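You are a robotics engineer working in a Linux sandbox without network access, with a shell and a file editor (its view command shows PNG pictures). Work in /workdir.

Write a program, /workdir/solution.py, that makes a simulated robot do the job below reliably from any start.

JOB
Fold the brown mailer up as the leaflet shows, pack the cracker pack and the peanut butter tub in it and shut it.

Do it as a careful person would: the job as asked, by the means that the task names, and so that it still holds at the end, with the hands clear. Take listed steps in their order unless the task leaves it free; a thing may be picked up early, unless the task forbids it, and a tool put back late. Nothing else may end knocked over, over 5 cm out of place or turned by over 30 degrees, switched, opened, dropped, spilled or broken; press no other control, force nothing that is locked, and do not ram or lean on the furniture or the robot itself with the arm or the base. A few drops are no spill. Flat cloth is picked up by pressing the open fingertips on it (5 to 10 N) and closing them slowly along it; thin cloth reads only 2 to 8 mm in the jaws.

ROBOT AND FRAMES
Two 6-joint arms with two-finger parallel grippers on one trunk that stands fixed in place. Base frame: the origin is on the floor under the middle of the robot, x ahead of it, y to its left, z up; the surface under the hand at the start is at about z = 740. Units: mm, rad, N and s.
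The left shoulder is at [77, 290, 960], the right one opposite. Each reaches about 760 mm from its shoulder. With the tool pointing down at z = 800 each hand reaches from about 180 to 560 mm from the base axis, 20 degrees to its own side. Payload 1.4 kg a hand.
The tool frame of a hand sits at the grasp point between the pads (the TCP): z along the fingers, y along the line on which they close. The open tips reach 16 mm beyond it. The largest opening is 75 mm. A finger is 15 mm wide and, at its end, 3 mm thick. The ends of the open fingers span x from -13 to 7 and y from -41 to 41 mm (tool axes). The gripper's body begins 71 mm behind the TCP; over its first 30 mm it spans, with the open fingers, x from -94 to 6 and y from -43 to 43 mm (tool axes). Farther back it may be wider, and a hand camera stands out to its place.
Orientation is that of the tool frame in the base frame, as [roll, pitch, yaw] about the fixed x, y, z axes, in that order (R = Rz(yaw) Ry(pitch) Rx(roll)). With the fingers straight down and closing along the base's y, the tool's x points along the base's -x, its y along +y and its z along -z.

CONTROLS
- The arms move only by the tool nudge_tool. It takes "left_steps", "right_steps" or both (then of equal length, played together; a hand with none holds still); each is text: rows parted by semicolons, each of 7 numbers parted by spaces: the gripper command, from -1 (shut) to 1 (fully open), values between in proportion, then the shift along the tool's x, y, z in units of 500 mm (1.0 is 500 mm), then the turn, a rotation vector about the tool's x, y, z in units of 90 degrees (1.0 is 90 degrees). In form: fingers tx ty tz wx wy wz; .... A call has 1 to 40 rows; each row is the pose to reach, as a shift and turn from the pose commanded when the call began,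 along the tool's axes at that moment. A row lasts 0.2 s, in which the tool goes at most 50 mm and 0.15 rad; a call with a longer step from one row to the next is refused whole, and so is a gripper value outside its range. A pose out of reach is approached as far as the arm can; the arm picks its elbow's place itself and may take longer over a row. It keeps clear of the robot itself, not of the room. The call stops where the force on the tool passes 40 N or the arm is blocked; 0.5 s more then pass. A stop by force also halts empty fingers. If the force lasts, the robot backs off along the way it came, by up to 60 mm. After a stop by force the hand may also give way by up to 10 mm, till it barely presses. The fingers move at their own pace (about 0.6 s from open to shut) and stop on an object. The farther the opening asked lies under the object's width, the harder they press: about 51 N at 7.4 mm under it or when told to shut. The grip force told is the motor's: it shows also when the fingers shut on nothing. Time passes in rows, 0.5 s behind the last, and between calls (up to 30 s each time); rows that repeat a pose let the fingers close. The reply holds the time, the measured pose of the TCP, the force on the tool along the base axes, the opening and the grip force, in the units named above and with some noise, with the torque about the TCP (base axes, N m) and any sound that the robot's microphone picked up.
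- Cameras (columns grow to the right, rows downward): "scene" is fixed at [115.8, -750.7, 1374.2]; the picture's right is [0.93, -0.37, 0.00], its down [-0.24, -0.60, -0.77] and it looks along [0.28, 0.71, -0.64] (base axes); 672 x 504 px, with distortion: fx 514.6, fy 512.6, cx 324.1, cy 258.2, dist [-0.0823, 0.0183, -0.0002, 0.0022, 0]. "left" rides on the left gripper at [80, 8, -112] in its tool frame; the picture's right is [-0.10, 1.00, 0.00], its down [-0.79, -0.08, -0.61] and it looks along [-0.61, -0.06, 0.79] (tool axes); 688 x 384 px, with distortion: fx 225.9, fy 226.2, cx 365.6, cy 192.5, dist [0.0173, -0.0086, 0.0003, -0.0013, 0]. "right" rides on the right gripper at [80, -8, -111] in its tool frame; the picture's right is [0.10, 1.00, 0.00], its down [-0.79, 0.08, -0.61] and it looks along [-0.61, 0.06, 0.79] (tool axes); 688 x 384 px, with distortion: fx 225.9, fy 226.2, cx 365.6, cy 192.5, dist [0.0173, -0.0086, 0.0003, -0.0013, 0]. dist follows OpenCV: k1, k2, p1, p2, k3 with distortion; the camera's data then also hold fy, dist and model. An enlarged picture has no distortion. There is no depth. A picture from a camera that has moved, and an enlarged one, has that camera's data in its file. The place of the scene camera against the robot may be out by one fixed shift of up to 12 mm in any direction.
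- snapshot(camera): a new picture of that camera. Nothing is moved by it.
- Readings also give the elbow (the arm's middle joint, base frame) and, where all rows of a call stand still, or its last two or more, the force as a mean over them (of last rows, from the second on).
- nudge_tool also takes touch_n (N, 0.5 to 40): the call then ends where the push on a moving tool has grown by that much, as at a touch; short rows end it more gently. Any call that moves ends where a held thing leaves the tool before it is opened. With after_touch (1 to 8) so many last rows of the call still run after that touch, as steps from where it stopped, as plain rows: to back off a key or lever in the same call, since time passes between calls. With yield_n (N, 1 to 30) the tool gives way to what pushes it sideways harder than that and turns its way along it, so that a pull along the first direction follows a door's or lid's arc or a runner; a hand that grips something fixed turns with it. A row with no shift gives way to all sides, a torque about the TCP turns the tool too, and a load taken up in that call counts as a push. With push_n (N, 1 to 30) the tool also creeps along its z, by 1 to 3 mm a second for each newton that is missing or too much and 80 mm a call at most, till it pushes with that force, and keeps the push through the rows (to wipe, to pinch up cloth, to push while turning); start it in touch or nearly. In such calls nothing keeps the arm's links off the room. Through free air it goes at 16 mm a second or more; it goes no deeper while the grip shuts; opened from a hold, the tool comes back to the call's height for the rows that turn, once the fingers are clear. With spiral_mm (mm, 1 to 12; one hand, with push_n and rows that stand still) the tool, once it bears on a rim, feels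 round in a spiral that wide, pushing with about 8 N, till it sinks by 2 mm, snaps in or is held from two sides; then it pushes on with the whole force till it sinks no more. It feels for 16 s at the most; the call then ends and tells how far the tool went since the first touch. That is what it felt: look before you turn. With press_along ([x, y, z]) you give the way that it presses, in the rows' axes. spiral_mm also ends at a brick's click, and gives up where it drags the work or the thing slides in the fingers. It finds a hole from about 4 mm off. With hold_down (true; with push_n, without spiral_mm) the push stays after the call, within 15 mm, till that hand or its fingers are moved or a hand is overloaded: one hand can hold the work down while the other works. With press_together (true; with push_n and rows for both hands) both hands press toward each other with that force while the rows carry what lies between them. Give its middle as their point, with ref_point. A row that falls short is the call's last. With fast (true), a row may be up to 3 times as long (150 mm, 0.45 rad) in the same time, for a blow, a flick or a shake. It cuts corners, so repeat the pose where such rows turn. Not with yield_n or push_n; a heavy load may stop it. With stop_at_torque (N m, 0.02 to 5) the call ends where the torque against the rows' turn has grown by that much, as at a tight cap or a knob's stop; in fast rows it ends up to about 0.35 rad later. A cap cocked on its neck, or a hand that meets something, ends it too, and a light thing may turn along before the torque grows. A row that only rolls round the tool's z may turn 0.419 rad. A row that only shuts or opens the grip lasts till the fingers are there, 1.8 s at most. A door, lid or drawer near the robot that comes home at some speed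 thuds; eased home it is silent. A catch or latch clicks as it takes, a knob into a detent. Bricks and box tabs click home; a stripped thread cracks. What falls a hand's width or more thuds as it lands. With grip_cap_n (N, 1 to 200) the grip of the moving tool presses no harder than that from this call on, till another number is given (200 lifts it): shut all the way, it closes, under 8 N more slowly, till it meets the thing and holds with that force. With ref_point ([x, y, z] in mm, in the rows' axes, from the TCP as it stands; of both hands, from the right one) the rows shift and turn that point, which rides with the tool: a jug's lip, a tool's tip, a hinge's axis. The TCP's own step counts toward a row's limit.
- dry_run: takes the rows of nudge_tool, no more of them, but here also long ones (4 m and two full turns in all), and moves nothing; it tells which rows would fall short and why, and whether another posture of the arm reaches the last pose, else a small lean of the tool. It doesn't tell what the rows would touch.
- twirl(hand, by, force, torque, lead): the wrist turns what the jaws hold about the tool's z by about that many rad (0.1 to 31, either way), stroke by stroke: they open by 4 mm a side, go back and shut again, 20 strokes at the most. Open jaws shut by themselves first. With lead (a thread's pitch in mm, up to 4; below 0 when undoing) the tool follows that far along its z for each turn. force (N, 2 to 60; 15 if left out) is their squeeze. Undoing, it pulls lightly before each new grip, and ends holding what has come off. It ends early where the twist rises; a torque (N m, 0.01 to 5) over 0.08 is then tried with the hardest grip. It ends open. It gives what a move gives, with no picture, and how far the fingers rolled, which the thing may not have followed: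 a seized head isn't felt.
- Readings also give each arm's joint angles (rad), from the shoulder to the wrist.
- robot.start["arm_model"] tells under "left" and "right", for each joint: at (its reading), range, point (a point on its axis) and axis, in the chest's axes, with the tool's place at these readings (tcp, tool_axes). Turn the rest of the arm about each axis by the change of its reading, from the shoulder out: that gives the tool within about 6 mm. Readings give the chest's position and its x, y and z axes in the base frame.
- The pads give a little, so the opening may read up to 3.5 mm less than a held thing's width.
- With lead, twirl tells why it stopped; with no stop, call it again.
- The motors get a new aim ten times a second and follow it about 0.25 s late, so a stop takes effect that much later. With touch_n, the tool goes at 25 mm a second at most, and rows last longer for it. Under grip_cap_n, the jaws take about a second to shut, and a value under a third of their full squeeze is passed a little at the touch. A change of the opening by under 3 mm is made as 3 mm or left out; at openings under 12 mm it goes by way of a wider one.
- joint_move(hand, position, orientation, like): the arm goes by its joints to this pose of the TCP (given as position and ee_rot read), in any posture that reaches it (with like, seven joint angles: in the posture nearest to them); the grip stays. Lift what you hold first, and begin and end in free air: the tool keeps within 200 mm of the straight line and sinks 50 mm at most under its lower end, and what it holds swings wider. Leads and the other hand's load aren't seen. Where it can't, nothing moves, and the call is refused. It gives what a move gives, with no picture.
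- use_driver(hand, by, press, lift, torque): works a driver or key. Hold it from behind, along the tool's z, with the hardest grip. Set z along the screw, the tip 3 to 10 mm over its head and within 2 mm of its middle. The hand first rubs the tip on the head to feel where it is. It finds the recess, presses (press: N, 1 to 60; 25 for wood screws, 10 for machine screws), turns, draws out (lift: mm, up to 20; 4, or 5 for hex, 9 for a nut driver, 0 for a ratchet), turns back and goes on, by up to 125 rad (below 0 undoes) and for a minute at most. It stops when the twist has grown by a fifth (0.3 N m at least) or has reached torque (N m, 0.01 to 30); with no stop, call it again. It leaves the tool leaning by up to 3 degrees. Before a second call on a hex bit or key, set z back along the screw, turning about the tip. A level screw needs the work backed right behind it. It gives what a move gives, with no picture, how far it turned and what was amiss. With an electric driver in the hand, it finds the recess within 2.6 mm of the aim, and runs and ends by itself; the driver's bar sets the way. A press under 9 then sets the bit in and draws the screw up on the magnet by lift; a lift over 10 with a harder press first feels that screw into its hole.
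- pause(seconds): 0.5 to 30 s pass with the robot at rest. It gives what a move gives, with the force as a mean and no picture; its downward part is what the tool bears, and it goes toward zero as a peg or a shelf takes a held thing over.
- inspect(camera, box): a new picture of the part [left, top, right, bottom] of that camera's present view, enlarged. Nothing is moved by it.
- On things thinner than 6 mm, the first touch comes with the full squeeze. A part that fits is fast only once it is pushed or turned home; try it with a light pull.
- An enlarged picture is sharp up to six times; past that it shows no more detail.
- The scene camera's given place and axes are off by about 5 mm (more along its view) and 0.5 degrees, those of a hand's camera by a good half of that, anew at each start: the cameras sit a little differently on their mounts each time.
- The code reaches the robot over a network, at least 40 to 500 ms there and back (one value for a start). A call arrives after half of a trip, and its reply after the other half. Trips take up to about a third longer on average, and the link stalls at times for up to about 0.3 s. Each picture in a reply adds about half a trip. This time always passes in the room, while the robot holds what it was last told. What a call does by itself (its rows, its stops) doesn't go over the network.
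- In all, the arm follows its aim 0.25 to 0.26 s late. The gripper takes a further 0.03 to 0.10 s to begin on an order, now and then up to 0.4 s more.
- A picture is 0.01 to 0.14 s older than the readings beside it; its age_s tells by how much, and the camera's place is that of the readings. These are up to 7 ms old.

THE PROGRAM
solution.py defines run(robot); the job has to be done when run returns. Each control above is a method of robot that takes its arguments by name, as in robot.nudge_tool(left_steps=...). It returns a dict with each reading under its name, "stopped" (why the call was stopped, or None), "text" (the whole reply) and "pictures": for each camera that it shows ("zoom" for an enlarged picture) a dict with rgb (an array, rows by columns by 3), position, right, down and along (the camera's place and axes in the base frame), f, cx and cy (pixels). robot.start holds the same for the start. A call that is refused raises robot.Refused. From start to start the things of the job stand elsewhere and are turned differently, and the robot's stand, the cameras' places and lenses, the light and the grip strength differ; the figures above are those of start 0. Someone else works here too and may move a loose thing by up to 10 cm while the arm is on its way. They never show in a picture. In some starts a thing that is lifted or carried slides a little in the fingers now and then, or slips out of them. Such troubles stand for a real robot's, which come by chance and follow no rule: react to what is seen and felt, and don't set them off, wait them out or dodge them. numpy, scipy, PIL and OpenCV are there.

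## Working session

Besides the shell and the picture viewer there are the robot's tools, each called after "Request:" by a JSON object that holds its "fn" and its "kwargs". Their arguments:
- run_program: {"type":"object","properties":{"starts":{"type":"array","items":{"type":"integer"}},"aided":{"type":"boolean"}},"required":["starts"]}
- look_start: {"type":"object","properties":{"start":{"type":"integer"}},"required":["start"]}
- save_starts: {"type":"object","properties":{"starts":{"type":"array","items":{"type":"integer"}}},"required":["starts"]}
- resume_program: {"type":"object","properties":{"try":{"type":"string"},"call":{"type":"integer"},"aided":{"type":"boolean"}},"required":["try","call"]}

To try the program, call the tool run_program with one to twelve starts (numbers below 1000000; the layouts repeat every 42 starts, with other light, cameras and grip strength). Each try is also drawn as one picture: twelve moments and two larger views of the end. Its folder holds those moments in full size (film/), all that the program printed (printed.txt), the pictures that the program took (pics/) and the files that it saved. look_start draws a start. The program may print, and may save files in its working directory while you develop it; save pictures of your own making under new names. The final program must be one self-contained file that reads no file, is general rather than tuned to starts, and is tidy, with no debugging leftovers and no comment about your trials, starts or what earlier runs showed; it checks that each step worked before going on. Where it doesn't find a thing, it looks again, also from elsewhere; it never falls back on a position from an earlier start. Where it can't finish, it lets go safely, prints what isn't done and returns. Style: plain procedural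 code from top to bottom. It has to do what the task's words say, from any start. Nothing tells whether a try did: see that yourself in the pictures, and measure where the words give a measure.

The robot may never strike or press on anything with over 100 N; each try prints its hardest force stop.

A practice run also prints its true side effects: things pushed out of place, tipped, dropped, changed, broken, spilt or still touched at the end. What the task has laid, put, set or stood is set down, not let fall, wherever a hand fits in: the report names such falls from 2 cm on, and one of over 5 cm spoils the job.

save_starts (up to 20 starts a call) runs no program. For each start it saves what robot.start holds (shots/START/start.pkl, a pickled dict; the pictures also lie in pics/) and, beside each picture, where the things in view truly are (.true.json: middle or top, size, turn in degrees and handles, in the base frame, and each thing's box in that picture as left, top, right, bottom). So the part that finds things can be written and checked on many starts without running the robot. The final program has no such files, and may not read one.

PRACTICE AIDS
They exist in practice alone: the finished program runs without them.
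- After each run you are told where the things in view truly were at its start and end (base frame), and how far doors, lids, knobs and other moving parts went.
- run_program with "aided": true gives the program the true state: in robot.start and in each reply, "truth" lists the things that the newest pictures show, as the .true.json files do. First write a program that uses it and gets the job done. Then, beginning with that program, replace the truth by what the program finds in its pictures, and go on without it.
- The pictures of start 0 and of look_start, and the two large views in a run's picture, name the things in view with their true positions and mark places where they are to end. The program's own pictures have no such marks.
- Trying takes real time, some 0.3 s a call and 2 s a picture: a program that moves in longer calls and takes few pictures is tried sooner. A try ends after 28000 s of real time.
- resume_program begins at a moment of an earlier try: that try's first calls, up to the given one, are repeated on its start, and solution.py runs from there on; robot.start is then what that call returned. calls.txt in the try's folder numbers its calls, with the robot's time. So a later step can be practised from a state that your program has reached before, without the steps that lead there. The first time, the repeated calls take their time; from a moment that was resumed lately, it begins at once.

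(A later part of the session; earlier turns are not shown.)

```bash
cd /workdir; cat src/j_goods.py src/k_lid.py src/z_run.py; cat dev/hooks.py dev/build.sh
```

```text
# ---------------------------------------------------------------- the goods

PACK, TUB = 'cracker pack', 'peanut butter tub'
RING = np.array([polar(1, degrees) for degrees in range(0, 360, 15)])
GOODS = {
    PACK: {'outline': np.array([(56, 28), (-56, 28), (-56, -28), (56, -28.0)]), 'width': 56, 'coloured': (0, 19),
           'hue': -1, 'hand': 'right', 'berth': 26},
    TUB: {'outline': 26 * RING, 'width': 52, 'coloured': (17, 24), 'hue': 1, 'hand': 'left', 'berth': 57}}


def footprint(name, place):
    return GOODS[name]['outline'] @ turn('z', place[2])[:2, :2].T + place[:2]


def on_level(view, where, height):
    """Where the rays through these pixels meet the level at this height."""
    T = camera_pose(view)
    rays = np.c_[where, np.ones(len(where))] @ np.linalg.inv(view['K']).T @ T[:3, :3].T
    return T[:2, 3] + rays[:, :2] * ((height - T[2, 3]) / np.minimum(rays[:, 2], -0.05))[:, None]


def fit_good(view, name, contour, base):
    """The place (x, y, turn) that explains an outline in the picture, and the misfit in millimetres."""
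    low, high = base + np.array(GOODS[name]['coloured'])
    eye, points = camera_pose(view)[:3, 3], on_level(view, contour, high)
    near_hidden = sample(cv2.dilate(view['hidden'], np.ones((5, 5)), borderValue=1), contour, 1.0) > 0.5
    clear = ~near_hidden[(points @ RING.T).argmax(0)]
    extent = (points @ RING.T).max(0)[clear]

    def misses(place):
        top = footprint(name, place)
        outline = np.vstack([top, eye[:2] + (top - eye[:2]) * (eye[2] - high) / (eye[2] - low)])
        return np.r_[(outline @ RING[clear].T).max(0) + place[3] - extent, 0.7 * place[3], 1e-3 * place[2]]

    if clear.sum() < 12:
        return None, np.inf
    fits = [least_squares(misses, (*points.mean(0), heading, 0), loss='soft_l1') for heading in (-60, 0, 60)]
    best = min(fits, key=lambda fit: fit.cost)
    return best.x[:3], np.sqrt(np.mean(best.fun ** 2))


def spot_good(view, name, near, radius, base):
    """The place of a good whose underside is at the height base, within radius of near; None if it doesn't show."""
    hue, found = GOODS[name]['hue'] * view['hue'], [(None, np.inf)]
    around = cv2.medianBlur(cv2.resize(np.uint8(np.clip(hue * 40 + 128, 0, 255)), None, fx=0.125, fy=0.125), 41)
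    contrast = hue - (cv2.resize(around, hue.shape[::-1]) - 128.0) / 40
    for level in (0.45, 0.7, 1.0):
        mask = cv2.morphologyEx(np.uint8((contrast > level) & (view['hidden'] < 0.5)), cv2.MORPH_CLOSE, np.ones((3, 3)))
        for contour in cv2.findContours(mask, cv2.RETR_EXTERNAL, cv2.CHAIN_APPROX_NONE)[0]:
            contour = np.float32(contour[:, 0])
            hull = cv2.convexHull(np.float32(on_level(view, contour, base + 20)))
            size = cv2.contourArea(hull) / cv2.contourArea(np.float32(GOODS[name]['outline']))
            if len(contour) > 25 and 0.5 < size < 2 and np.linalg.norm(hull[:, 0].mean(0) - near[:2]) < radius:
                found.append(fit_good(view, name, contour, base))
    place, misfit = min(found, key=lambda pair: pair[1])
    return place if misfit < 3.5 else None


def find_good(name):
    """Searches the table on the good's own side."""
    hand = GOODS[name]['hand']
    for x, y, z, lean in ((350, 350, 190, 20), (350, 480, 190, 20), (400, 290, 170, 30), (300, 310, 200, 0)):
        move({hand: (spot(hand, x, y, z, 0, 0, lean, ON_TABLE), 0)})
        place = spot_good(take_view(hand), name, (450, SIDE[hand] * 370), 330, TABLE)
        if place is not None:
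            return place
    raise Failure('the %s was not found' % name)


def over_good(name, place, height):
    """The hand across a good at place, its fingertips at this height."""
    hand = GOODS[name]['hand']
    yaws = (-SIDE[hand] * place[2] + 75) % 180 + np.array([-75, 105]) if name == PACK else [90]
    poses = [spot(hand, 0, 0, 0, yaw, frame=pose((*place[:2], height))) for yaw in yaws if yaw < 145]
    return within_reach(hand, max(poses, key=lambda T: joint_margin(hand, T)))


def holding(name):
    return abs(state['reply'][GOODS[name]['hand'] + '_opening'] - GOODS[name]['width']) < 6


def pick_up(name, place):
    """Takes a good from the table, looking at it from close by first, as it may have been moved."""
    hand = GOODS[name]['hand']
    for _ in range(8):
        move({hand: (over_good(name, place, TABLE + 70) @ pose((-20, 0, 0)), 75)})
        resync([hand])
        seen = spot_good(take_view(hand), name, place, 150, TABLE)
        steady = seen is not None and np.linalg.norm(seen[:2] - place[:2]) < 15
        place = find_good(name) if seen is None else seen
        if steady:
            grasp = over_good(name, place, TABLE + 4)
            move({hand: raised(grasp, 30)}, step=25)
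            settle({hand: raised(grasp, 30)})
            move({hand: raised(aimed(hand), -30)}, step=8)
            set_grip(hand, 0, 12)
            move({hand: raised(grasp, 14)}, step=8)
            if holding(name):
                return
            set_grip(hand, 75)
            lift_off([hand], 60)
    raise Failure('the %s could not be picked up' % name)


def put_down(name, path):
    """Lowers a held good along path, opens a little and lifts the hand away."""
    hand = GOODS[name]['hand']
    move({hand: path}, step=8)
    set_grip(hand, GOODS[name]['width'] + 11)
    move({hand: [raised(path[-1], 30), within_reach(hand, raised(path[-1], 100))]}, step=15)


def clear_away(name):
    """Sets a good farther out if it lies where the blank's side will be worked on. Gives its place."""
    hand = GOODS[name]['hand']
    place = find_good(name)
    for _ in range(3):
        if (SIDE[hand] * footprint(name, place)[:, 1]).min() > 320:
            return place
        pick_up(name, place)
        place = np.array([420, SIDE[hand] * (340 + GOODS[name]['outline'].max()), 90])
        move({hand: over_good(name, place, TABLE + 18)}, step=20)
        put_down(name, [over_good(name, place, TABLE + 3)])
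        place = find_good(name)
    raise Failure('the %s could not be moved out of the way' % name)


def in_tray(name, w):
    hand = GOODS[name]['hand']
    return np.r_[carry(mailer_pose(), (0, SIDE[hand] * w, 0))[:2], mailer_place()[2] + 90]


def pack_good(name, place):
    """Lays a good on the tray's floor, so that the lid's wings and flap can go in beside it."""
    hand, berth = GOODS[name]['hand'], GOODS[name]['berth']
    for _ in range(4):
        move({hand: spot(hand, -10, 300, 130, 60)})
        pick_up(name, place)
        move({hand: [spot(hand, 0, w, z, 90) for w, z in ((310, 18), (230, 18), (190, 95), (berth, 95))]}, step=25)
        if holding(name):
            look(cameras=[hand])
            tip = carry(tool(hand), TIP)
            seen = spot_good(take_view(hand), name, tip, 70, tip[2] - 4)
            offset = np.zeros(3) if seen is None else np.r_[tip[:2] - seen[:2], 0]
            entry, goal = (pose(offset) @ spot(hand, 0, w, CARD + 3, 90) for w in (berth + 7, berth))
            move({hand: raised(entry, 30)}, step=15)
            put_down(name, [raised(entry, 4), goal])
        else:
            set_grip(hand, 75)
        place = spot_good(take_view(hand), name, in_tray(name, 0), 110, TABLE + CARD)
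        if place is not None:
            return
        move({hand: spot(hand, -10, 300, 130, 60)})
        place = find_good(name)
    raise Failure('the %s could not be packed' % name)


# ---------------------------------------------------------------- the lid

WINGS = {hand: hand + ' wing' for hand in HANDS}


def on_panel(hand, name, u, w, tipped, changes):
    """The hand astride a panel, its fingertips at u, w of the flat blank, reaching in over the far edge."""
    panel = mailer_pose() @ panel_poses({**state['folds'], **changes})[name]
    return spot(hand, 0, 0, 0, 90, tipped, frame=panel @ pose((u, SIDE[hand] * w, CARD / 2), turn('y', 90)))


def on_wing(hand, degrees):
    return on_panel(hand, WINGS[hand], 205, 128, 48, {WINGS[hand]: degrees})


def on_flap(degrees):
    return on_panel('right', 'flap', 292, 68, 57, {'flap': degrees})


def lid_frame(degrees):
    """At the lid's hinge: z along the lid, x out of its back."""
    return mailer_pose() @ panel_poses({**state['folds'], 'lid': degrees})['lid'] @ pose((135.5, 0, CARD / 2), turn('y', 90))


def pinch(grasps):
    move({hand: (backed(T, 70), 45) for hand, T in grasps.items()})
    move(grasps, step=15)
    settle(grasps)
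    move({hand: [(aimed(hand), 0)] * 5 for hand in grasps}, grip_cap_n=200)
    return all(state['reply'][hand + '_opening'] > 1.2 for hand in grasps)


def unpinch(hands, opening):
    move({hand: [tool(hand)] * 2 for hand in hands}, step=8)
    move({hand: [(aimed(hand), opening)] * 4 + [backed(aimed(hand), 65)] for hand in hands}, step=15)


def bend_wings():
    """Turns both wings by their edges, so that a finger can get behind them."""
    for _ in range(3):
        if pinch({hand: on_wing(hand, fold(WINGS[hand])) for hand in HANDS}):
            move({hand: [on_wing(hand, a) for a in np.r_[np.linspace(fold(WINGS[hand]), 96, 8), [96] * 6, 80, 65, 48]]
                  for hand in HANDS}, step=12)
        unpinch(HANDS, 30)
        measure({name: (0, 75) for name in WINGS.values()})
        if min(fold(name) for name in WINGS.values()) > 32:
            return
    raise Failure("the lid's wings could not be bent")


def bend_flap():
    """Turns the flap by its edge, so that the lid gets a corner that the fingers can straddle."""
    for _ in range(3):
        if pinch({'right': on_flap(fold('flap'))}):
            most = 84 - fold('lid')
            move({'right': [pushing('right', on_flap(a), (0, 0, -5))
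                            for a in np.r_[np.linspace(fold('flap'), most, 7), [most] * 20, 70]] + [on_flap(48)]}, step=10)
        unpinch(['right'], 30)
        measure({'flap': (0, 69)})
        if fold('flap') > 36:
            return
    raise Failure("the lid's flap could not be bent")


def wing_jaws(hand, lid, wing, behind=1.5, force=(0, 0, 0)):
    """From the side: one finger on the back of a wing, the other so far behind the lid; force is in the lid's frame."""
    frame = lid_frame(lid)
    w, depth = polar(36, wing) + (97, 0) + polar(4, wing - 90)
    T = spot(hand, (behind - depth) / 2, w, 72, 90, 68, frame=frame)
    return pressing(hand, T, frame[:3, :3] @ np.multiply(force, (1, SIDE[hand], 1))), behind + depth


def lower_lid():
    """Sweeps both wings well in and lowers the lid with them between the fingers, so that they go inside the walls."""
    lid = fold('lid')
    starts = {hand: min(fold(WINGS[hand]), 90) - 22 for hand in HANDS}
    jaws = {hand: wing_jaws(hand, lid, starts[hand], 12) for hand in HANDS}
    move({hand: [(backed(T, 70), opening), backed(T, 40)] for hand, (T, opening) in jaws.items()})
    move(jaws, step=15)
    settle({hand: T for hand, (T, _) in jaws.items()})
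    move({hand: [wing_jaws(hand, lid, start + share * (118 - start), behind, (0, -2 * share, 0))
                 for share, behind in ((0.33, 12), (0.66, 12), (0.85, 10), (1, 2))]
          + [wing_jaws(hand, lid, degrees) for degrees in (135, 150, 150)] for hand, start in starts.items()}, step=6)
    move({hand: [wing_jaws(hand, degrees, 150, force=(-min(2, abs(degrees) / 10), 0, -5 * np.cos(np.radians(degrees))))
                 for degrees in np.linspace(lid, 50, 6)] for hand in HANDS}, step=8)
    state['folds'] = {**state['folds'], 'lid': 50.0, 'left wing': 92.0, 'right wing': 92.0}


def leave_wing(hand):
    move({hand: [tool(hand)] * 2}, step=8)
    T = pose(-4 * lid_frame(fold('lid'))[:3, 0]) @ tool(hand)
    move({hand: [(T, 32), backed(T, 25), backed(T, 55)]}, step=8)


def on_lid(degrees, newtons=0.0):
    """The left hand's fingertips on the back of the lid."""
    place = carry(inverse(mailer_pose()) @ lid_frame(degrees), (1.5, 60, 85))
    return pushing('left', spot('left', *place, 20, 25, 10), (0, 0, -newtons))


def corner_jaws(lid, flap, newtons=0.0):
    """The right hand astride the crease between the lid and its flap."""
    frame = lid_frame(lid) @ pose((0, 0, 128.5), turn('y', 90 - flap / 2))
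    half, depth = polar(39, flap / 2) + polar(1.5, flap / 2 - 90)
    return pressing('right', spot('right', 0, 20, -depth, 90, 35, frame=frame), -newtons * frame[:3, 2]), min(75, 2 * half)


def squeeze_corner():
    lid, flap = fold('lid'), fold('flap')
    move({'right': (within_reach('right', backed(corner_jaws(lid, flap)[0], 50)), 75)})
    move({'right': corner_jaws(lid, flap)[0]}, step=10)
    move({'right': [corner_jaws(lid, degrees, 1.5) for degrees in np.r_[flap, np.linspace(flap + 20, 120, 4)]]}, step=5)


def press_lid_home():
    """Lowers the squeezed corner till the flap is behind the front wall; the left hand then takes over and presses."""
    move({'right': [corner_jaws(degrees, 120, 1) for degrees in np.linspace(fold('lid'), 70, 5)]}, step=6)
    move({'left': (raised(on_lid(70), 50), 0)})
    move({'left': [on_lid(70), on_lid(72, 2.5)]}, step=6)
    start = tool('right')
    move({'right': [start, (raised(start, 8), 60), (raised(start, 20), 75), raised(start, 80)]}, step=6)
    move({'left': [on_lid(degrees, 5) for degrees in (78, 84, 90)] + [on_lid(90, 10)] * 10}, step=5)
    lift_off(['left'], 80)


def shut_lid():
    lower_lid()
    leave_wing('right')
    measure({'lid': (35, 65)}, ['right'])
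    squeeze_corner()
    leave_wing('left')
    stand_back(['left'])
    press_lid_home()
    measure({'lid': (30, 96), 'flap': (45, 111)})
    if fold('lid') < 86:
        raise Failure('the lid does not stay shut')


# ---------------------------------------------------------------- the job

def withdraw():
    """Lets go of whatever is held and takes both hands clear."""
    move({hand: [tool(hand)] * 2 for hand in HANDS}, step=8)
    move({hand: [(aimed(hand), max(36, state['opening'][hand]))] * 4 + [backed(aimed(hand), 60)] for hand in HANDS}, step=15)
    move({hand: spot(hand, 300, 330, 190, 30, frame=ON_TABLE) for hand in HANDS})


def run(robot):
    begin(robot)
    try:
        find_blank()
        survey((20, 130, 110, 80, 15, 0))
        places = {name: clear_away(name) for name in GOODS}
        square_blank()
        for hand in HANDS:
            fold_back_ear(hand)
        make_room_in_front()
        fold_front_wall()
        for hand in HANDS:
            fold_front_ear(hand)
        hold_back_wall()
        roll_side('right')
        change_holder()
        roll_side('left')
        leave_side_wall('right')
        measure()
        for name, place in places.items():
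            pack_good(name, place)
        measure()
        bend_wings()
        bend_flap()
        shut_lid()
        print('The mailer is folded, packed and shut.')
    except (Failure, robot.Refused) as reason:
        print('Not done:', reason)
    withdraw()

# ================================================================ development only
import pickle, os, time, sys, glob, builtins
np.set_printoptions(precision=1, suppress=True, linewidth=220)
DEV = {'calls': 0, 'truth': {}, 'fresh': {}, 'step': 0, 'minmargin': 9, 'shown': {}}
RUN = {'skip': 0, 'depth': 0, 'until': None, 'results': []}
SHORT = {'front wall': 'front', 'back wall': 'back', 'lid': 'lid', 'tuck flap': 'flap'}
for _h in HANDS:
    SHORT.update({_h + ' front ear': _h + ' front ear', _h + ' back ear': _h + ' back ear', _h + ' outer wall': _h + ' outer',
                  _h + ' wall top': _h + ' top', _h + ' inner wall': _h + ' inner', _h + ' lid wing': _h + ' wing'})
ABBR = {n: (n[0].upper() if n != 'flap' else 'T') if ' ' not in n else ''.join(w[0] for w in n.split()) for n in NAMES[1:]}

def log(*a):
    with open('log.txt', 'a') as f: builtins.print(*a, file=f)

def print(*a):
    log('>>', *a); builtins.print(*a)

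def note_truth(r):
    t = r.get('truth')
    if isinstance(t, dict): t = t['things']
    DEV['fresh'] = {}
    for x in t or []:
        n = x['name'].replace('brown mailer ', '')
        DEV['truth'][SHORT.get(n, n)] = DEV['fresh'][SHORT.get(n, n)] = x

def caller():
    f = sys._getframe(2); names = []
    while f:
        if f.f_code.co_name not in ('call', 'play', 'move', 'wrapped', 'run', '<module>', '<dictcomp>', '<listcomp>') and 'solution' in f.f_code.co_filename: names.append(f.f_code.co_name)
        f = f.f_back
    return '<'.join(names[:2])

class Proxy:
    def __init__(self, robot):
        self.robot = robot; self.start = robot.start; self.Refused = robot.Refused; note_truth(robot.start)
    def __getattr__(self, name):
        def call(**kw):
            try: r = getattr(self.robot, name)(**kw)
            except self.Refused as e:
                DEV['calls'] += 1; log('  REFUSED', DEV['calls'], name, caller(), str(e)[:150]); raise
            DEV['calls'] += 1; DEV['time'] = r.get('time', DEV.get('time'))
            note_truth(r); trace(r)
            open('texts.txt', 'a').write('#%d %s %s\n%s\n' % (DEV['calls'], name, caller(), r['text'][:1800]))
            if r.get('stopped'): log('  STOP', DEV['calls'], caller(), r['stopped'][8:80])
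            for l in r['text'].split('\n'):
                if 'out of reach' in l or 'would meet' in l: log('  REACH', DEV['calls'], caller(), l[:170])
                if l.startswith('heard'): log('  SOUND', DEV['calls'], l[:150])
            return r
        return call

def true_folds():
    return {n: DEV['truth'][n]['now'] for n in NAMES[1:] if n in DEV['truth']}

def true_place():
    m = DEV['truth'].get('brown mailer')
    return np.array([m['centre'][0], m['centre'][1], (m['yaw'] + 270) % 360 - 180]) if m else np.full(3, np.nan)

def true_good(name):
    m = DEV['truth'].get(name)
    return np.array([*m['centre'], m['yaw']]) if m else np.full(4, np.nan)

def angles(everything=False):
    now = true_folds(); new = {n: a for n, a in now.items() if abs(a - DEV['shown'].get(n, 0)) >= 1.5 or everything and abs(a) > 1.5}
    DEV['shown'].update(new)
    return ' '.join('%s=%.0f' % (ABBR[n], a) for n, a in new.items())

def show(tag='', *hands, everything=False):
    m = DEV['truth'].get('brown mailer', {})
    log(tag, 'c%d' % DEV['calls'], 'box', np.round(true_place()).astype(int) if m else '', ('tilt %s' % m['tilt']) if m.get('tilt') else '', angles(everything), *[(h[0] + str(tip_place(h))) for h in hands])

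def kept():
    keep = {k: v for k, v in state.items() if k != 'robot'}
    keep['reply'] = {k: v for k, v in keep['reply'].items() if k != 'pictures'}
    return keep

def overlay(view, T, folds):
    im = view['rgb'].copy(); hid = view['hidden'] > .5; im[hid] = im[hid] * .7 + np.array([0, 0, 60])
    e = edges_in_view(view, T, folds)
    if len(e[0]):
        for p, q in zip(place_edges(view, e, T, folds)[2], edge_support(view, T, folds)[0]):
            cv2.circle(im, (int(p[0] * 16), int(p[1] * 16)), 12, (0, 255, 0) if q > .4 else (255, 0, 255), -1, cv2.LINE_AA, 4)
    return im

_open_view, _look, _fit_views, _reading_for, _move, _begin, _spot_good = open_view, look, fit_views, reading_for, move, begin, spot_good
def open_view(picture, camera):
    view = _open_view(picture, camera); view['call'] = DEV['calls']
    RUN.setdefault('views', []).append(view); RUN['views'] = RUN['views'][-2:]
    pickle.dump((kept(), camera, DEV['truth'], list(DEV['fresh']), picture), open('view_%03d.pkl' % DEV['calls'], 'wb'))
    return view

def fit_views(views, ranges):
    s = _fit_views(views, ranges); RUN['supports'].append(round(float(s), 2)); return s

def look(ranges=None, cameras=HANDS):
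    RUN['supports'] = []; t0 = time.process_time(); ok = _look(ranges, cameras); tf = true_folds(); views = RUN['views'][-len(cameras):]
    pickle.dump(([v['call'] for v in views], ranges, caller()), open('look_%03d.pkl' % DEV['calls'], 'wb'))
    for v in views: cv2.imwrite('fit_%03d.jpg' % v['call'], overlay(v, mailer_in(v), state['folds'])[:, :, ::-1])
    log('    look c%d %s' % (DEV['calls'], ''.join(c[0] for c in cameras)), 'ok' if ok else 'BAD', RUN['supports'], '%.0fs' % (time.process_time() - t0), 'err', mailer_place() - true_place(),
        ' '.join('%s=%.0f(%.0f)%s' % (ABBR[n], a, tf.get(n, np.nan), '!!' if abs(a - tf.get(n, a)) > 5 else '') for n, a in state['folds'].items() if n in (ranges or {}) or abs(a - tf.get(n, a)) > 3.5))
    return ok

def spot_good(view, name, near, radius, base):
    p = _spot_good(view, name, near, radius, base); t = true_good(name)
    pickle.dump((view['call'], name, near, radius, base), open('good_%03d.pkl' % DEV['calls'], 'wb'))
    log('    good c%d %s' % (DEV['calls'], name[:6]), caller(), 'NONE' if p is None else np.r_[p[:2] - t[:2], (p[2] - t[3] + 90) % 180 - 90 if name == PACK else 0], 'true', t)
    return p

def reading_for(hand, T):
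    m = joint_margin(hand, T)
    if m < DEV['minmargin']: DEV['minmargin'], DEV['worst'] = m, (hand, joints_for(hand, T))
    return _reading_for(hand, T)

def move(*a, **k):
    DEV['minmargin'] = 9
    r = _move(*a, **k)
    if DEV['minmargin'] < .02: log('  LIMIT', DEV['calls'], DEV['worst'][0], np.round(DEV['worst'][1], 2).tolist(), sys._getframe(1).f_code.co_name, sys._getframe(1).f_lineno)
    if RUN.get('verbose'): show('      mv %s:%d' % (sys._getframe(1).f_code.co_name, sys._getframe(1).f_lineno), *a[0])
    return r

def trace(r):
    if 'left_position' in r: DEV['last'] = {k: v for k, v in r.items() if k.startswith(('left_', 'right_'))}
    if 'last' not in DEV: return
    r = DEV['last']
    T = {h: true_tool(h, pose(r[h + '_position'], Rotation.from_euler('xyz', r[h + '_ee_rot']).as_matrix())) for h in HANDS}
    with open('trace.pkl', 'ab') as f:
        pickle.dump((DEV['calls'], DEV['truth'], list(DEV['fresh']), T, {h: r[h + '_opening'] for h in HANDS}, state['x'][66:].copy()), f)

def push(h):
    """Force at the tip (mailer axes u, w, z) reckoned from the joints' lag."""
    q = joints_for(h, reading(h)); T, p, ax = arm_chain(h, q)
    J = np.cross(ax, (carry(T, TIP) - p) / 1000); tau = JOINT_STIFFNESS * (joints_for(h, state['command'][h]) - q)
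    W = 1 / np.array([.2, .45, .25, .03, .05, .04])
    return mailer_pose()[:3, :3].T @ np.linalg.lstsq(J * W[:, None], tau * W, rcond=None)[0] * (1, SIDE[h], 1)

def tab(h):
    f = true_folds(); a, b, c = np.radians(np.cumsum([f[h + ' outer'], f[h + ' top'], f[h + ' inner']]))
    return 'A%.1f B%.1f C%.1f tab w %.2f z %.2f' % (f[h + ' outer'], f[h + ' top'], f[h + ' inner'], 108.3 + 69 * np.cos(a) + 6.8 * np.cos(b) + 69.9 * np.cos(c), 1.5 + 69 * np.sin(a) + 6.8 * np.sin(b) + 69.9 * np.sin(c) - 1.5 * abs(np.cos(c)))

def begin(robot):
    """On a resumed try: takes the state of the newest mark of this start that has the same time."""
    if robot.start.get('time', 0) < 0.5: return _begin(Proxy(robot))
    start = os.getcwd().split('_start')[-1]
    for f in sorted(glob.glob('/workdir/runs/*_start%s/mark_*.pkl' % start), reverse=True):
        keep, dev, results = pickle.load(open(f, 'rb'))
        if abs(dev['time'] - robot.start['time']) < 0.3:
            DEV.update(dev); state.update(keep); state['robot'] = Proxy(robot); RUN.update(skip=dev['step'], results=results); DEV['step'] = 0
            return log('RESUMED', f)
    raise SystemExit('no mark at %s' % robot.start['time'])

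def wrap(name, top):
    inner = globals()[name]
    def wrapped(*a, **k):
        main = RUN['depth'] == 0 and sys._getframe(1).f_code.co_name in ('run', '<dictcomp>')
        if main:
            DEV['step'] += 1
            if DEV['step'] <= RUN['skip']: return RUN['results'][DEV['step'] - 1]
        RUN['depth'] += 1
        try: r = inner(*a, **k)
        finally: RUN['depth'] -= 1
        tag = name + ' ' + ' '.join(x for x in a if isinstance(x, str))
        if main:
            RUN['results'] = RUN['results'][:DEV['step'] - 1] + [r]
            pickle.dump((kept(), DEV, RUN['results']), open('mark_%03d.pkl' % DEV['calls'], 'wb'))
            show('== %s t=%.0f' % (tag, DEV['time']), everything=True)
            if RUN['until'] and tag.startswith(RUN['until']): raise Failure('stopped after ' + tag)
        elif top: show('  ' + tag + (' -> %s' % r if isinstance(r, (bool, np.bool_)) else ''))
        return r
    globals()[name] = wrapped

QUIET = ('measure', 'look', 'survey')
for _n in re.findall(r'^def (\w+)\(', open(__file__ if '__file__' in globals() else '/workdir/solution.py').read().split('# =====')[0], re.M):
    if _n.startswith(('find_', 'survey', 'clear_', 'square_', 'fold_', 'make_room', 'hold_', 'roll_', 'change_', 'leave_', 'measure', 'pack_', 'bend_', 'shut_', 'prise', 'push_over', 'slide_',
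                      'take_back', 'turn_back', 'lift_back', 'raise_', 'break_', 'seat_', 'pick_up', 'put_down', 'lower_', 'squeeze_', 'press_lid', 'pinch', 'tuck_')) and _n != 'prise_up':
        wrap(_n, _n not in QUIET and not _n.startswith('find_'))
#!/bin/bash
# dev/build.sh [until] [extra python]
cd /workdir; cat src/*.py dev/hooks.py > solution.py
[ -n "$1" ] && echo "RUN['until'] = '$1'" >> solution.py
[ -n "$2" ] && echo "$2" >> solution.py
python3 -c "exec(compile(open('solution.py').read(),'solution.py','exec'),{})" && python3 -m pyflakes solution.py 2>/dev/null | head
```

```bash
cd /workdir; cat src/c_vision.py; for s in 0 8; do echo "=== $s"; cut -c1-210 runs/069_start$s/log.txt; done
```

```text
# ---------------------------------------------------------------- pictures

def given_pose(picture):
    axes = np.array([picture['right'], picture['down'], picture['along']]).T
    return pose(picture['position'], Rotation.from_matrix(axes).as_matrix())


def prepare(picture):
    """A picture without distortion, with its camera pose, log colours and the slopes of brightness and hue."""
    K = np.array([[picture['f'], 0, picture['cx']], [0, picture.get('fy', picture['f']), picture['cy']], [0, 0, 1.0]])
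    rgb = np.ascontiguousarray(picture['rgb'])
    if picture.get('dist') is not None:
        rgb = cv2.undistort(rgb, K, np.array(picture['dist'], float))
    log = np.log(cv2.GaussianBlur(rgb.astype(np.float32), (0, 0), 0.8) + 6)
    hue = log[..., 0] - log[..., 2]
    hidden = cv2.dilate(np.uint8(rgb.max(2) == 0), np.ones((5, 5)))
    layers = [log.mean(2), cv2.GaussianBlur(hue, (0, 0), 0.8)]
    slopes = [cv2.Sobel(a, cv2.CV_32F, dx, 1 - dx, scale=1 / 8) for a in layers for dx in (1, 0)]
    return {'rgb': rgb, 'K': K, 'pose': given_pose(picture), 'log': log, 'hue': hue,
            'hidden': hidden.astype(np.float32), 'slopes': np.dstack(slopes)}


def hide(view, parts, margin):
    """Marks the pixels covered by convex pieces, given in the camera's frame, as hidden."""
    mask = np.zeros(view['hidden'].shape, np.uint8)
    for corners in parts:
        if corners[:, 2].min() > 8:
            cv2.fillConvexPoly(mask, cv2.convexHull(np.int32(np.clip(pixels(view, corners), -9000, 9000))), 1)
    view['hidden'] = np.maximum(view['hidden'], cv2.dilate(mask, np.ones((2 * margin + 1,) * 2)))


def pixels(view, points):
    """Pixels of points given in the camera's frame."""
    p = points @ view['K'].T
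    return p[..., :2] / np.maximum(p[..., 2:], 1.0)


def sample(image, where, outside=0.0):
    where = np.asarray(where, np.float32)
    grid = where if where.ndim == 3 else where[:, None]
    values = cv2.remap(image, grid, None, cv2.INTER_LINEAR, borderValue=(outside,) * 4)
    return values if where.ndim == 3 else values[:, 0]


def edge_strength(view, where, normal):
    """From 0 to 1: how clearly the picture has an edge across normal at these pixels."""
    g = sample(view['slopes'], where)
    nx, ny = normal[:, :1], normal[:, 1:]
    across = np.hypot((g[..., 0] * nx + g[..., 1] * ny) / 0.05, (g[..., 2] * nx + g[..., 3] * ny) / 0.025)
    along = np.hypot((g[..., 0] * ny - g[..., 1] * nx) / 0.05, (g[..., 2] * ny - g[..., 3] * nx) / 0.025)
    clear = np.maximum(across - 1.5 * along, 0) ** 2
    return clear / (1 + clear) * (1 - sample(view['hidden'], where, 1.0))


def place_edges(view, edges, mailer, folds):
    """Edge points in the mailer's and the camera's frame, their pixels, and their normals in the picture."""
    panel, points, tangents = edges
    poses = panel_poses(folds)
    stack = np.array([poses[n] for n in NAMES])[panel]
    inside = np.einsum('nij,nj->ni', stack[:, :3, :3], points) + stack[:, :3, 3]
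    seen = carry(mailer, inside)
    where = pixels(view, seen)
    along = pixels(view, seen + np.einsum('nij,nj->ni', stack[:, :3, :3], tangents) @ mailer[:3, :3].T) - where
    scale = np.maximum(np.linalg.norm(along, axis=1), 1e-9)
    return inside, seen, where, along[:, ::-1] * (1, -1) / scale[:, None], np.minimum(scale, 1.5), poses


def edges_in_view(view, mailer, folds, only=NAMES):
    edges = visible_edges(inverse(mailer)[:3, 3], folds, only)
    seen, where = place_edges(view, edges, mailer, folds)[1:3]
    keep = (seen[:, 2] > 20) & (sample(view['hidden'], where, 1.0) < 0.5)
    return [a[keep] for a in edges]


def edge_support(view, mailer, folds, only=NAMES, slack=1.5):
    """Edge strength met by each visible rim point, the weight of each and its panel."""
    edges = edges_in_view(view, mailer, folds, only)
    if not len(edges[0]):
        return np.zeros(0), np.zeros(0), edges[0]
    where, normal, scale = place_edges(view, edges, mailer, folds)[2:5]
    offsets = np.linspace(-slack, slack, 5)[None, :, None]
    return edge_strength(view, where[:, None] + offsets * normal[:, None], normal).max(1), scale, edges[0]


def fit_mailer(view, mailer, folds, free, prior, start, only=NAMES):
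    """Draws the mailer's rims onto the picture's edges.

    mailer is its expected pose in the camera's frame, free the creases that may change, prior the information
    matrix of the shift, turn and crease angles (degrees). Gives the pose, the folds and the picture's information.
    """
    x = np.array(start, float)
    moved = np.array([[hangs_on(n, crease) for crease in free] for n in NAMES], float).reshape(len(NAMES), -1)
    information = np.zeros_like(prior)

    def current():
        return mailer @ untwist(x), {**folds, **{n: folds.get(n, 0.0) + d for n, d in zip(free, x[6:])}}

    for width in (5, 3, 2, 1.3, 1):
        edges = edges_in_view(view, *current(), only)
        if len(edges[0]) < 20:
            break
        offsets = np.arange(-3 * width - 1, 3 * width + 1.01, max(0.5, width / 6))
        for _ in range(3):
            T, now = current()
            inside, seen, where, normal, scale, poses = place_edges(view, edges, T, now)
            strength = edge_strength(view, where[:, None] + offsets[None, :, None] * normal[:, None], normal)
            bell = np.exp(-0.5 * (offsets / width) ** 2)
            belief = strength ** 2 * bell
            total = belief.sum(1) + 1e-9
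            shift = belief @ offsets / total
            weight = scale * total / (total + 0.03 * bell.sum()) / (4 * (1 + 0.25 * width ** 2))
            slope = normal * np.diag(view['K'])[:2] / seen[:, 2:]
            slope = np.c_[slope, -(slope * seen[:, :2]).sum(1) / seen[:, 2]] @ T[:3, :3]
            columns = [slope, np.cross(inside, slope)]
            for j, name in enumerate(free):
                axis = poses[name][:3, :3] @ np.r_[PANELS[name][2], 0.0]
                arm = inside - carry(poses[name], np.r_[PANELS[name][1], CARD / 2])
                columns.append((np.radians(np.cross(axis, arm) * slope).sum(1) * moved[edges[0], j])[:, None])
            J = np.hstack(columns)
            information = J.T @ (J * weight[:, None])
            x += 1.3 * np.linalg.solve(information + prior, J.T @ (weight * shift) - prior @ x)
    return *current(), information


def edge_maps(view, blur):
    """Blurred edge strength for eight directions, stacked one under the other."""
    if ('maps', blur) not in view:
        g, maps = view['slopes'], []
        for a in np.arange(8) * np.pi / 8:
            nx, ny = np.float32([np.cos(a), np.sin(a)])
            across = np.hypot((g[..., 0] * nx + g[..., 1] * ny) / 0.05, (g[..., 2] * nx + g[..., 3] * ny) / 0.025)
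            along = np.hypot((g[..., 0] * ny - g[..., 1] * nx) / 0.05, (g[..., 2] * ny - g[..., 3] * nx) / 0.025)
            clear = np.maximum(across - 1.5 * along, 0) ** 2
            strength = (clear / (1 + clear)) ** 2 * (1 - view['hidden'])
            near = cv2.GaussianBlur(cv2.dilate(strength, np.ones((3, 3))), (0, 0), blur)
            maps.append(near - cv2.GaussianBlur(near, (0, 0), 4 * blur))
        view['maps', blur] = maps
    return view['maps', blur]


def rate_poses(view, mailer, folds, changes, blur, only=NAMES):
    """How well the rims meet edges for each change of the mailer's pose (in the mailer's frame)."""
    edges = [a[::2] for a in visible_edges(inverse(mailer)[:3, 3], folds, only)]
    inside, _, _, normal, scale, _ = place_edges(view, edges, mailer, folds)
    direction = np.int32(np.round(np.arctan2(normal[:, 1], normal[:, 0]) * 8 / np.pi)) % 8
    poses, score = mailer @ np.asarray(changes), np.zeros(len(changes))
    for k, image in enumerate(edge_maps(view, blur)):
        points = inside[direction == k]
        if len(points):
            seen = points @ poses[:, :3, :3].transpose(0, 2, 1) + poses[:, None, :3, 3]
            score += sample(image, pixels(view, seen)) @ scale[direction == k]
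    return score


def best_few(scores, places, count, distance):
    chosen = []
    for k in np.argsort(-scores):
        if all(np.linalg.norm(places[k] - places[j]) > distance for j in chosen):
            chosen.append(k)
            if len(chosen) == count:
                break
    return chosen

=== 0
== find_blank  t=2 c3 box [274 -44  -1]  
    look c6 lr ok [0.66] 1s err [ 0.9 -1.9 -0.9] 
== survey  t=8 c6 box [274 -44  -1]  
    good c8 cracke find_good<clear_away [-2.1 -5.9 -1.2] true [ 374. -379.  749.  118.]
== clear_away cracker pack t=13 c8 box [274 -44  -1]  
    good c10 peanut find_good<clear_away [-3.3 10.5  0. ] true [ 359.  306.  752. -111.]
    good c12 peanut pick_up<clear_away [5.2 4.3 0. ] true [ 359.  306.  752. -111.]
  pick_up peanut butter tub c18 box [274 -44  -1]  
  put_down peanut butter tub c22 box [274 -44  -1]  
    good c24 peanut find_good<clear_away [-5.1  6.4  0. ] true [ 420.  359.  752. -112.]
== clear_away peanut butter tub t=37 c24 box [274 -44  -1]  
  slide_mailer  c29 box [283 -15  -2]  
    look c32 lr ok [0.65] 1s err [-3.1  3.9  0.4] 
  REACH 33 survey<square_blank right hand out of reach, approached as far as the arm can: row 9 (row 9: the arm would meet the other arm; short by 4.0 mm and 0.052 rad)
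    look c35 lr ok [0.52, 0.52, 0.52] 2s err [-1.1  3.6  0.3] 
    look c38 lr ok [0.71] 0s err [-1.4  3.1  0.2] 
    look c41 lr ok [0.56, 0.55, 0.55] 2s err [-1.3  3.1  0.2] 
== square_blank  t=58 c41 box [283 -15  -2]  
  prise left left back ear c50 box [283 -13  -1]  lbe=20
    look c54 lr ok [0.56, 0.56, 0.56] 2s err [-3.8  4.4 -0.6] lbe=20(20)
  push_over left c60 box [283 -13  -1]  lbe=92
    look c64 lr ok [0.58] 1s err [-2.9  4.4 -0.6] lbe=92(92)
== fold_back_ear left t=117 c64 box [283 -13  -1]  lbe=92
  prise right right back ear c72 box [282 -12  -2]  rbe=18
    look c75 lr ok [0.6] 0s err [-2.5  4.   0.4] rbe=18(18)
  push_over right c81 box [282 -12  -2]  rbe=94
    look c85 lr ok [0.6] 1s err [-2.6  3.9  0.3] rbe=93(94)
== fold_back_ear right t=171 c85 box [282 -12  -2]  lbe=92 rbe=94
  take_back_ear right -> True c90 box [282 -13  -1]  rbe=90
  turn_back_wall right c91 box [296 -14   1]  B=18
  lift_back_wall  c91 box [296 -14   1]  
  leave_back_ear right c94 box [296 -14   1] tilt 8 B=8
    look c97 lr ok [0.54, 0.54, 0.54] 3s err [-2.1  5.1 -0.3] B=-3(8)!!
  take_back_ear right -> True c101 box [296 -13   1] tilt 8 
  turn_back_wall right c102 box [294 -15   2]  B=19
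  lift_back_wall  c102 box [294 -15   2]  
  leave_back_ear right c105 box [295 -15   2] tilt 9 B=9
    look c108 lr BAD [0.26, 0.26, 0.26] 3s err [63.   6.1 -1.3] B=63(9)!!
    look c111 lr BAD [0.22, 0.22, 0.22] 3s err [63.   6.1 -1.3] B=63(9)!!
    look c114 lr BAD [0.29, 0.29, 0.29] 2s err [63.   6.1 -1.3] B=63(9)!!
>> Not done: the mailer can no longer be made out
=== 8
== find_blank  t=2 c3 box [ 440 -165  -37]  
    look c6 lr ok [0.59] 1s err [-6.4  4.5  0.6] 
== survey  t=9 c6 box [ 440 -165  -37]  
    good c8 cracke find_good<clear_away [-10.2  11.7  -0.7] true [ 516. -529.  749.  -79.]
== clear_away cracker pack t=14 c8 box [ 440 -165  -37]  
    good c10 peanut find_good<clear_away [-17.2  12.2   0. ] true [531. 210. 752. -53.]
    good c12 peanut pick_up<clear_away [-10.    8.9   0. ] true [531. 210. 752. -53.]
  pick_up peanut butter tub c19 box [ 440 -165  -37]  
  put_down peanut butter tub c23 box [ 440 -165  -37]  
    good c25 peanut find_good<clear_away [-16.8   9.1   0. ] true [435. 354. 752. -53.]
== clear_away peanut butter tub t=44 c25 box [ 440 -165  -37]  
  slide_mailer  c30 box [ 437 -104  -31]  
    look c33 lr ok [0.12, 0.14, 0.68] 3s err [-10.4   7.2   1.2] 
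    look c36 lr ok [0.6] 0s err [-9.   7.5  1.2] 
  slide_mailer  c41 box [432 -49 -20]  
    look c44 lr ok [0.16, 0.68] 2s err [-7.  10.3  1.2] 
  slide_mailer  c49 box [418 -21  -9]  
    look c52 lr ok [0.61] 1s err [-12.2  14.6   1.2] 
== square_blank  t=96 c52 box [418 -21  -9]  
  prise left left back ear c61 box [418 -19  -9]  lbe=20
    look c64 lr ok [0.61] 1s err [-12.1  14.5   1.7] lbe=20(20)
  push_over left c70 box [418 -19  -9]  lbe=95
    look c74 lr ok [0.61] 1s err [-11.8  14.3   1.7] lbe=96(95)
== fold_back_ear left t=159 c74 box [418 -19  -9]  lbe=95
  prise right right back ear c82 box [417 -21  -9]  rbe=20
    look c85 lr ok [0.63] 0s err [-11.6  13.9   1.7] rbe=21(20)
  push_over right c91 box [417 -21  -9]  rbe=96
    look c95 lr ok [0.63] 1s err [-12.   13.9   1.6] rbe=96(96)
== fold_back_ear right t=221 c95 box [417 -21  -9]  lbe=95 rbe=96
== make_room_in_front  t=221 c95 box [417 -21  -9]  lbe=95 rbe=96
  STOP 101 prise<prise_up in row 21 (right hand): the force on the tool passed its limit at 40 N (
  LIMIT 103 right [0.65, 1.22, 0.96, 1.55, 1.09, -0.93] set_grip 570
  LIMIT 104 right [0.64, 1.19, 0.92, 1.61, 1.08, -0.95] prise 930
  prise right front c104 box [425 -16 -10]  F=15
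    look c109 lr ok [0.65] 0s err [-11.6  14.3   1.6] F=15(15)
  push_over right c116 box [434 -20  -5]  
    look c120 lr ok [0.65] 1s err [-11.8  14.7   1.1] F=16(16) lfe=1(0) rfe=-1(0)
  push_over right c127 box [443 -23  -1]  
    look c131 lr ok [0.65] 1s err [-11.8  14.8   1.6] F=17(17) lfe=0(0) rfe=-1(0)
  push_over right c138 box [452 -25   4]  F=17
    look c142 lr ok [0.65] 1s err [-11.1  14.5   1. ] F=17(17) lfe=0(0) rfe=-1(0)
>> Not done: the front wall does not stay up
```

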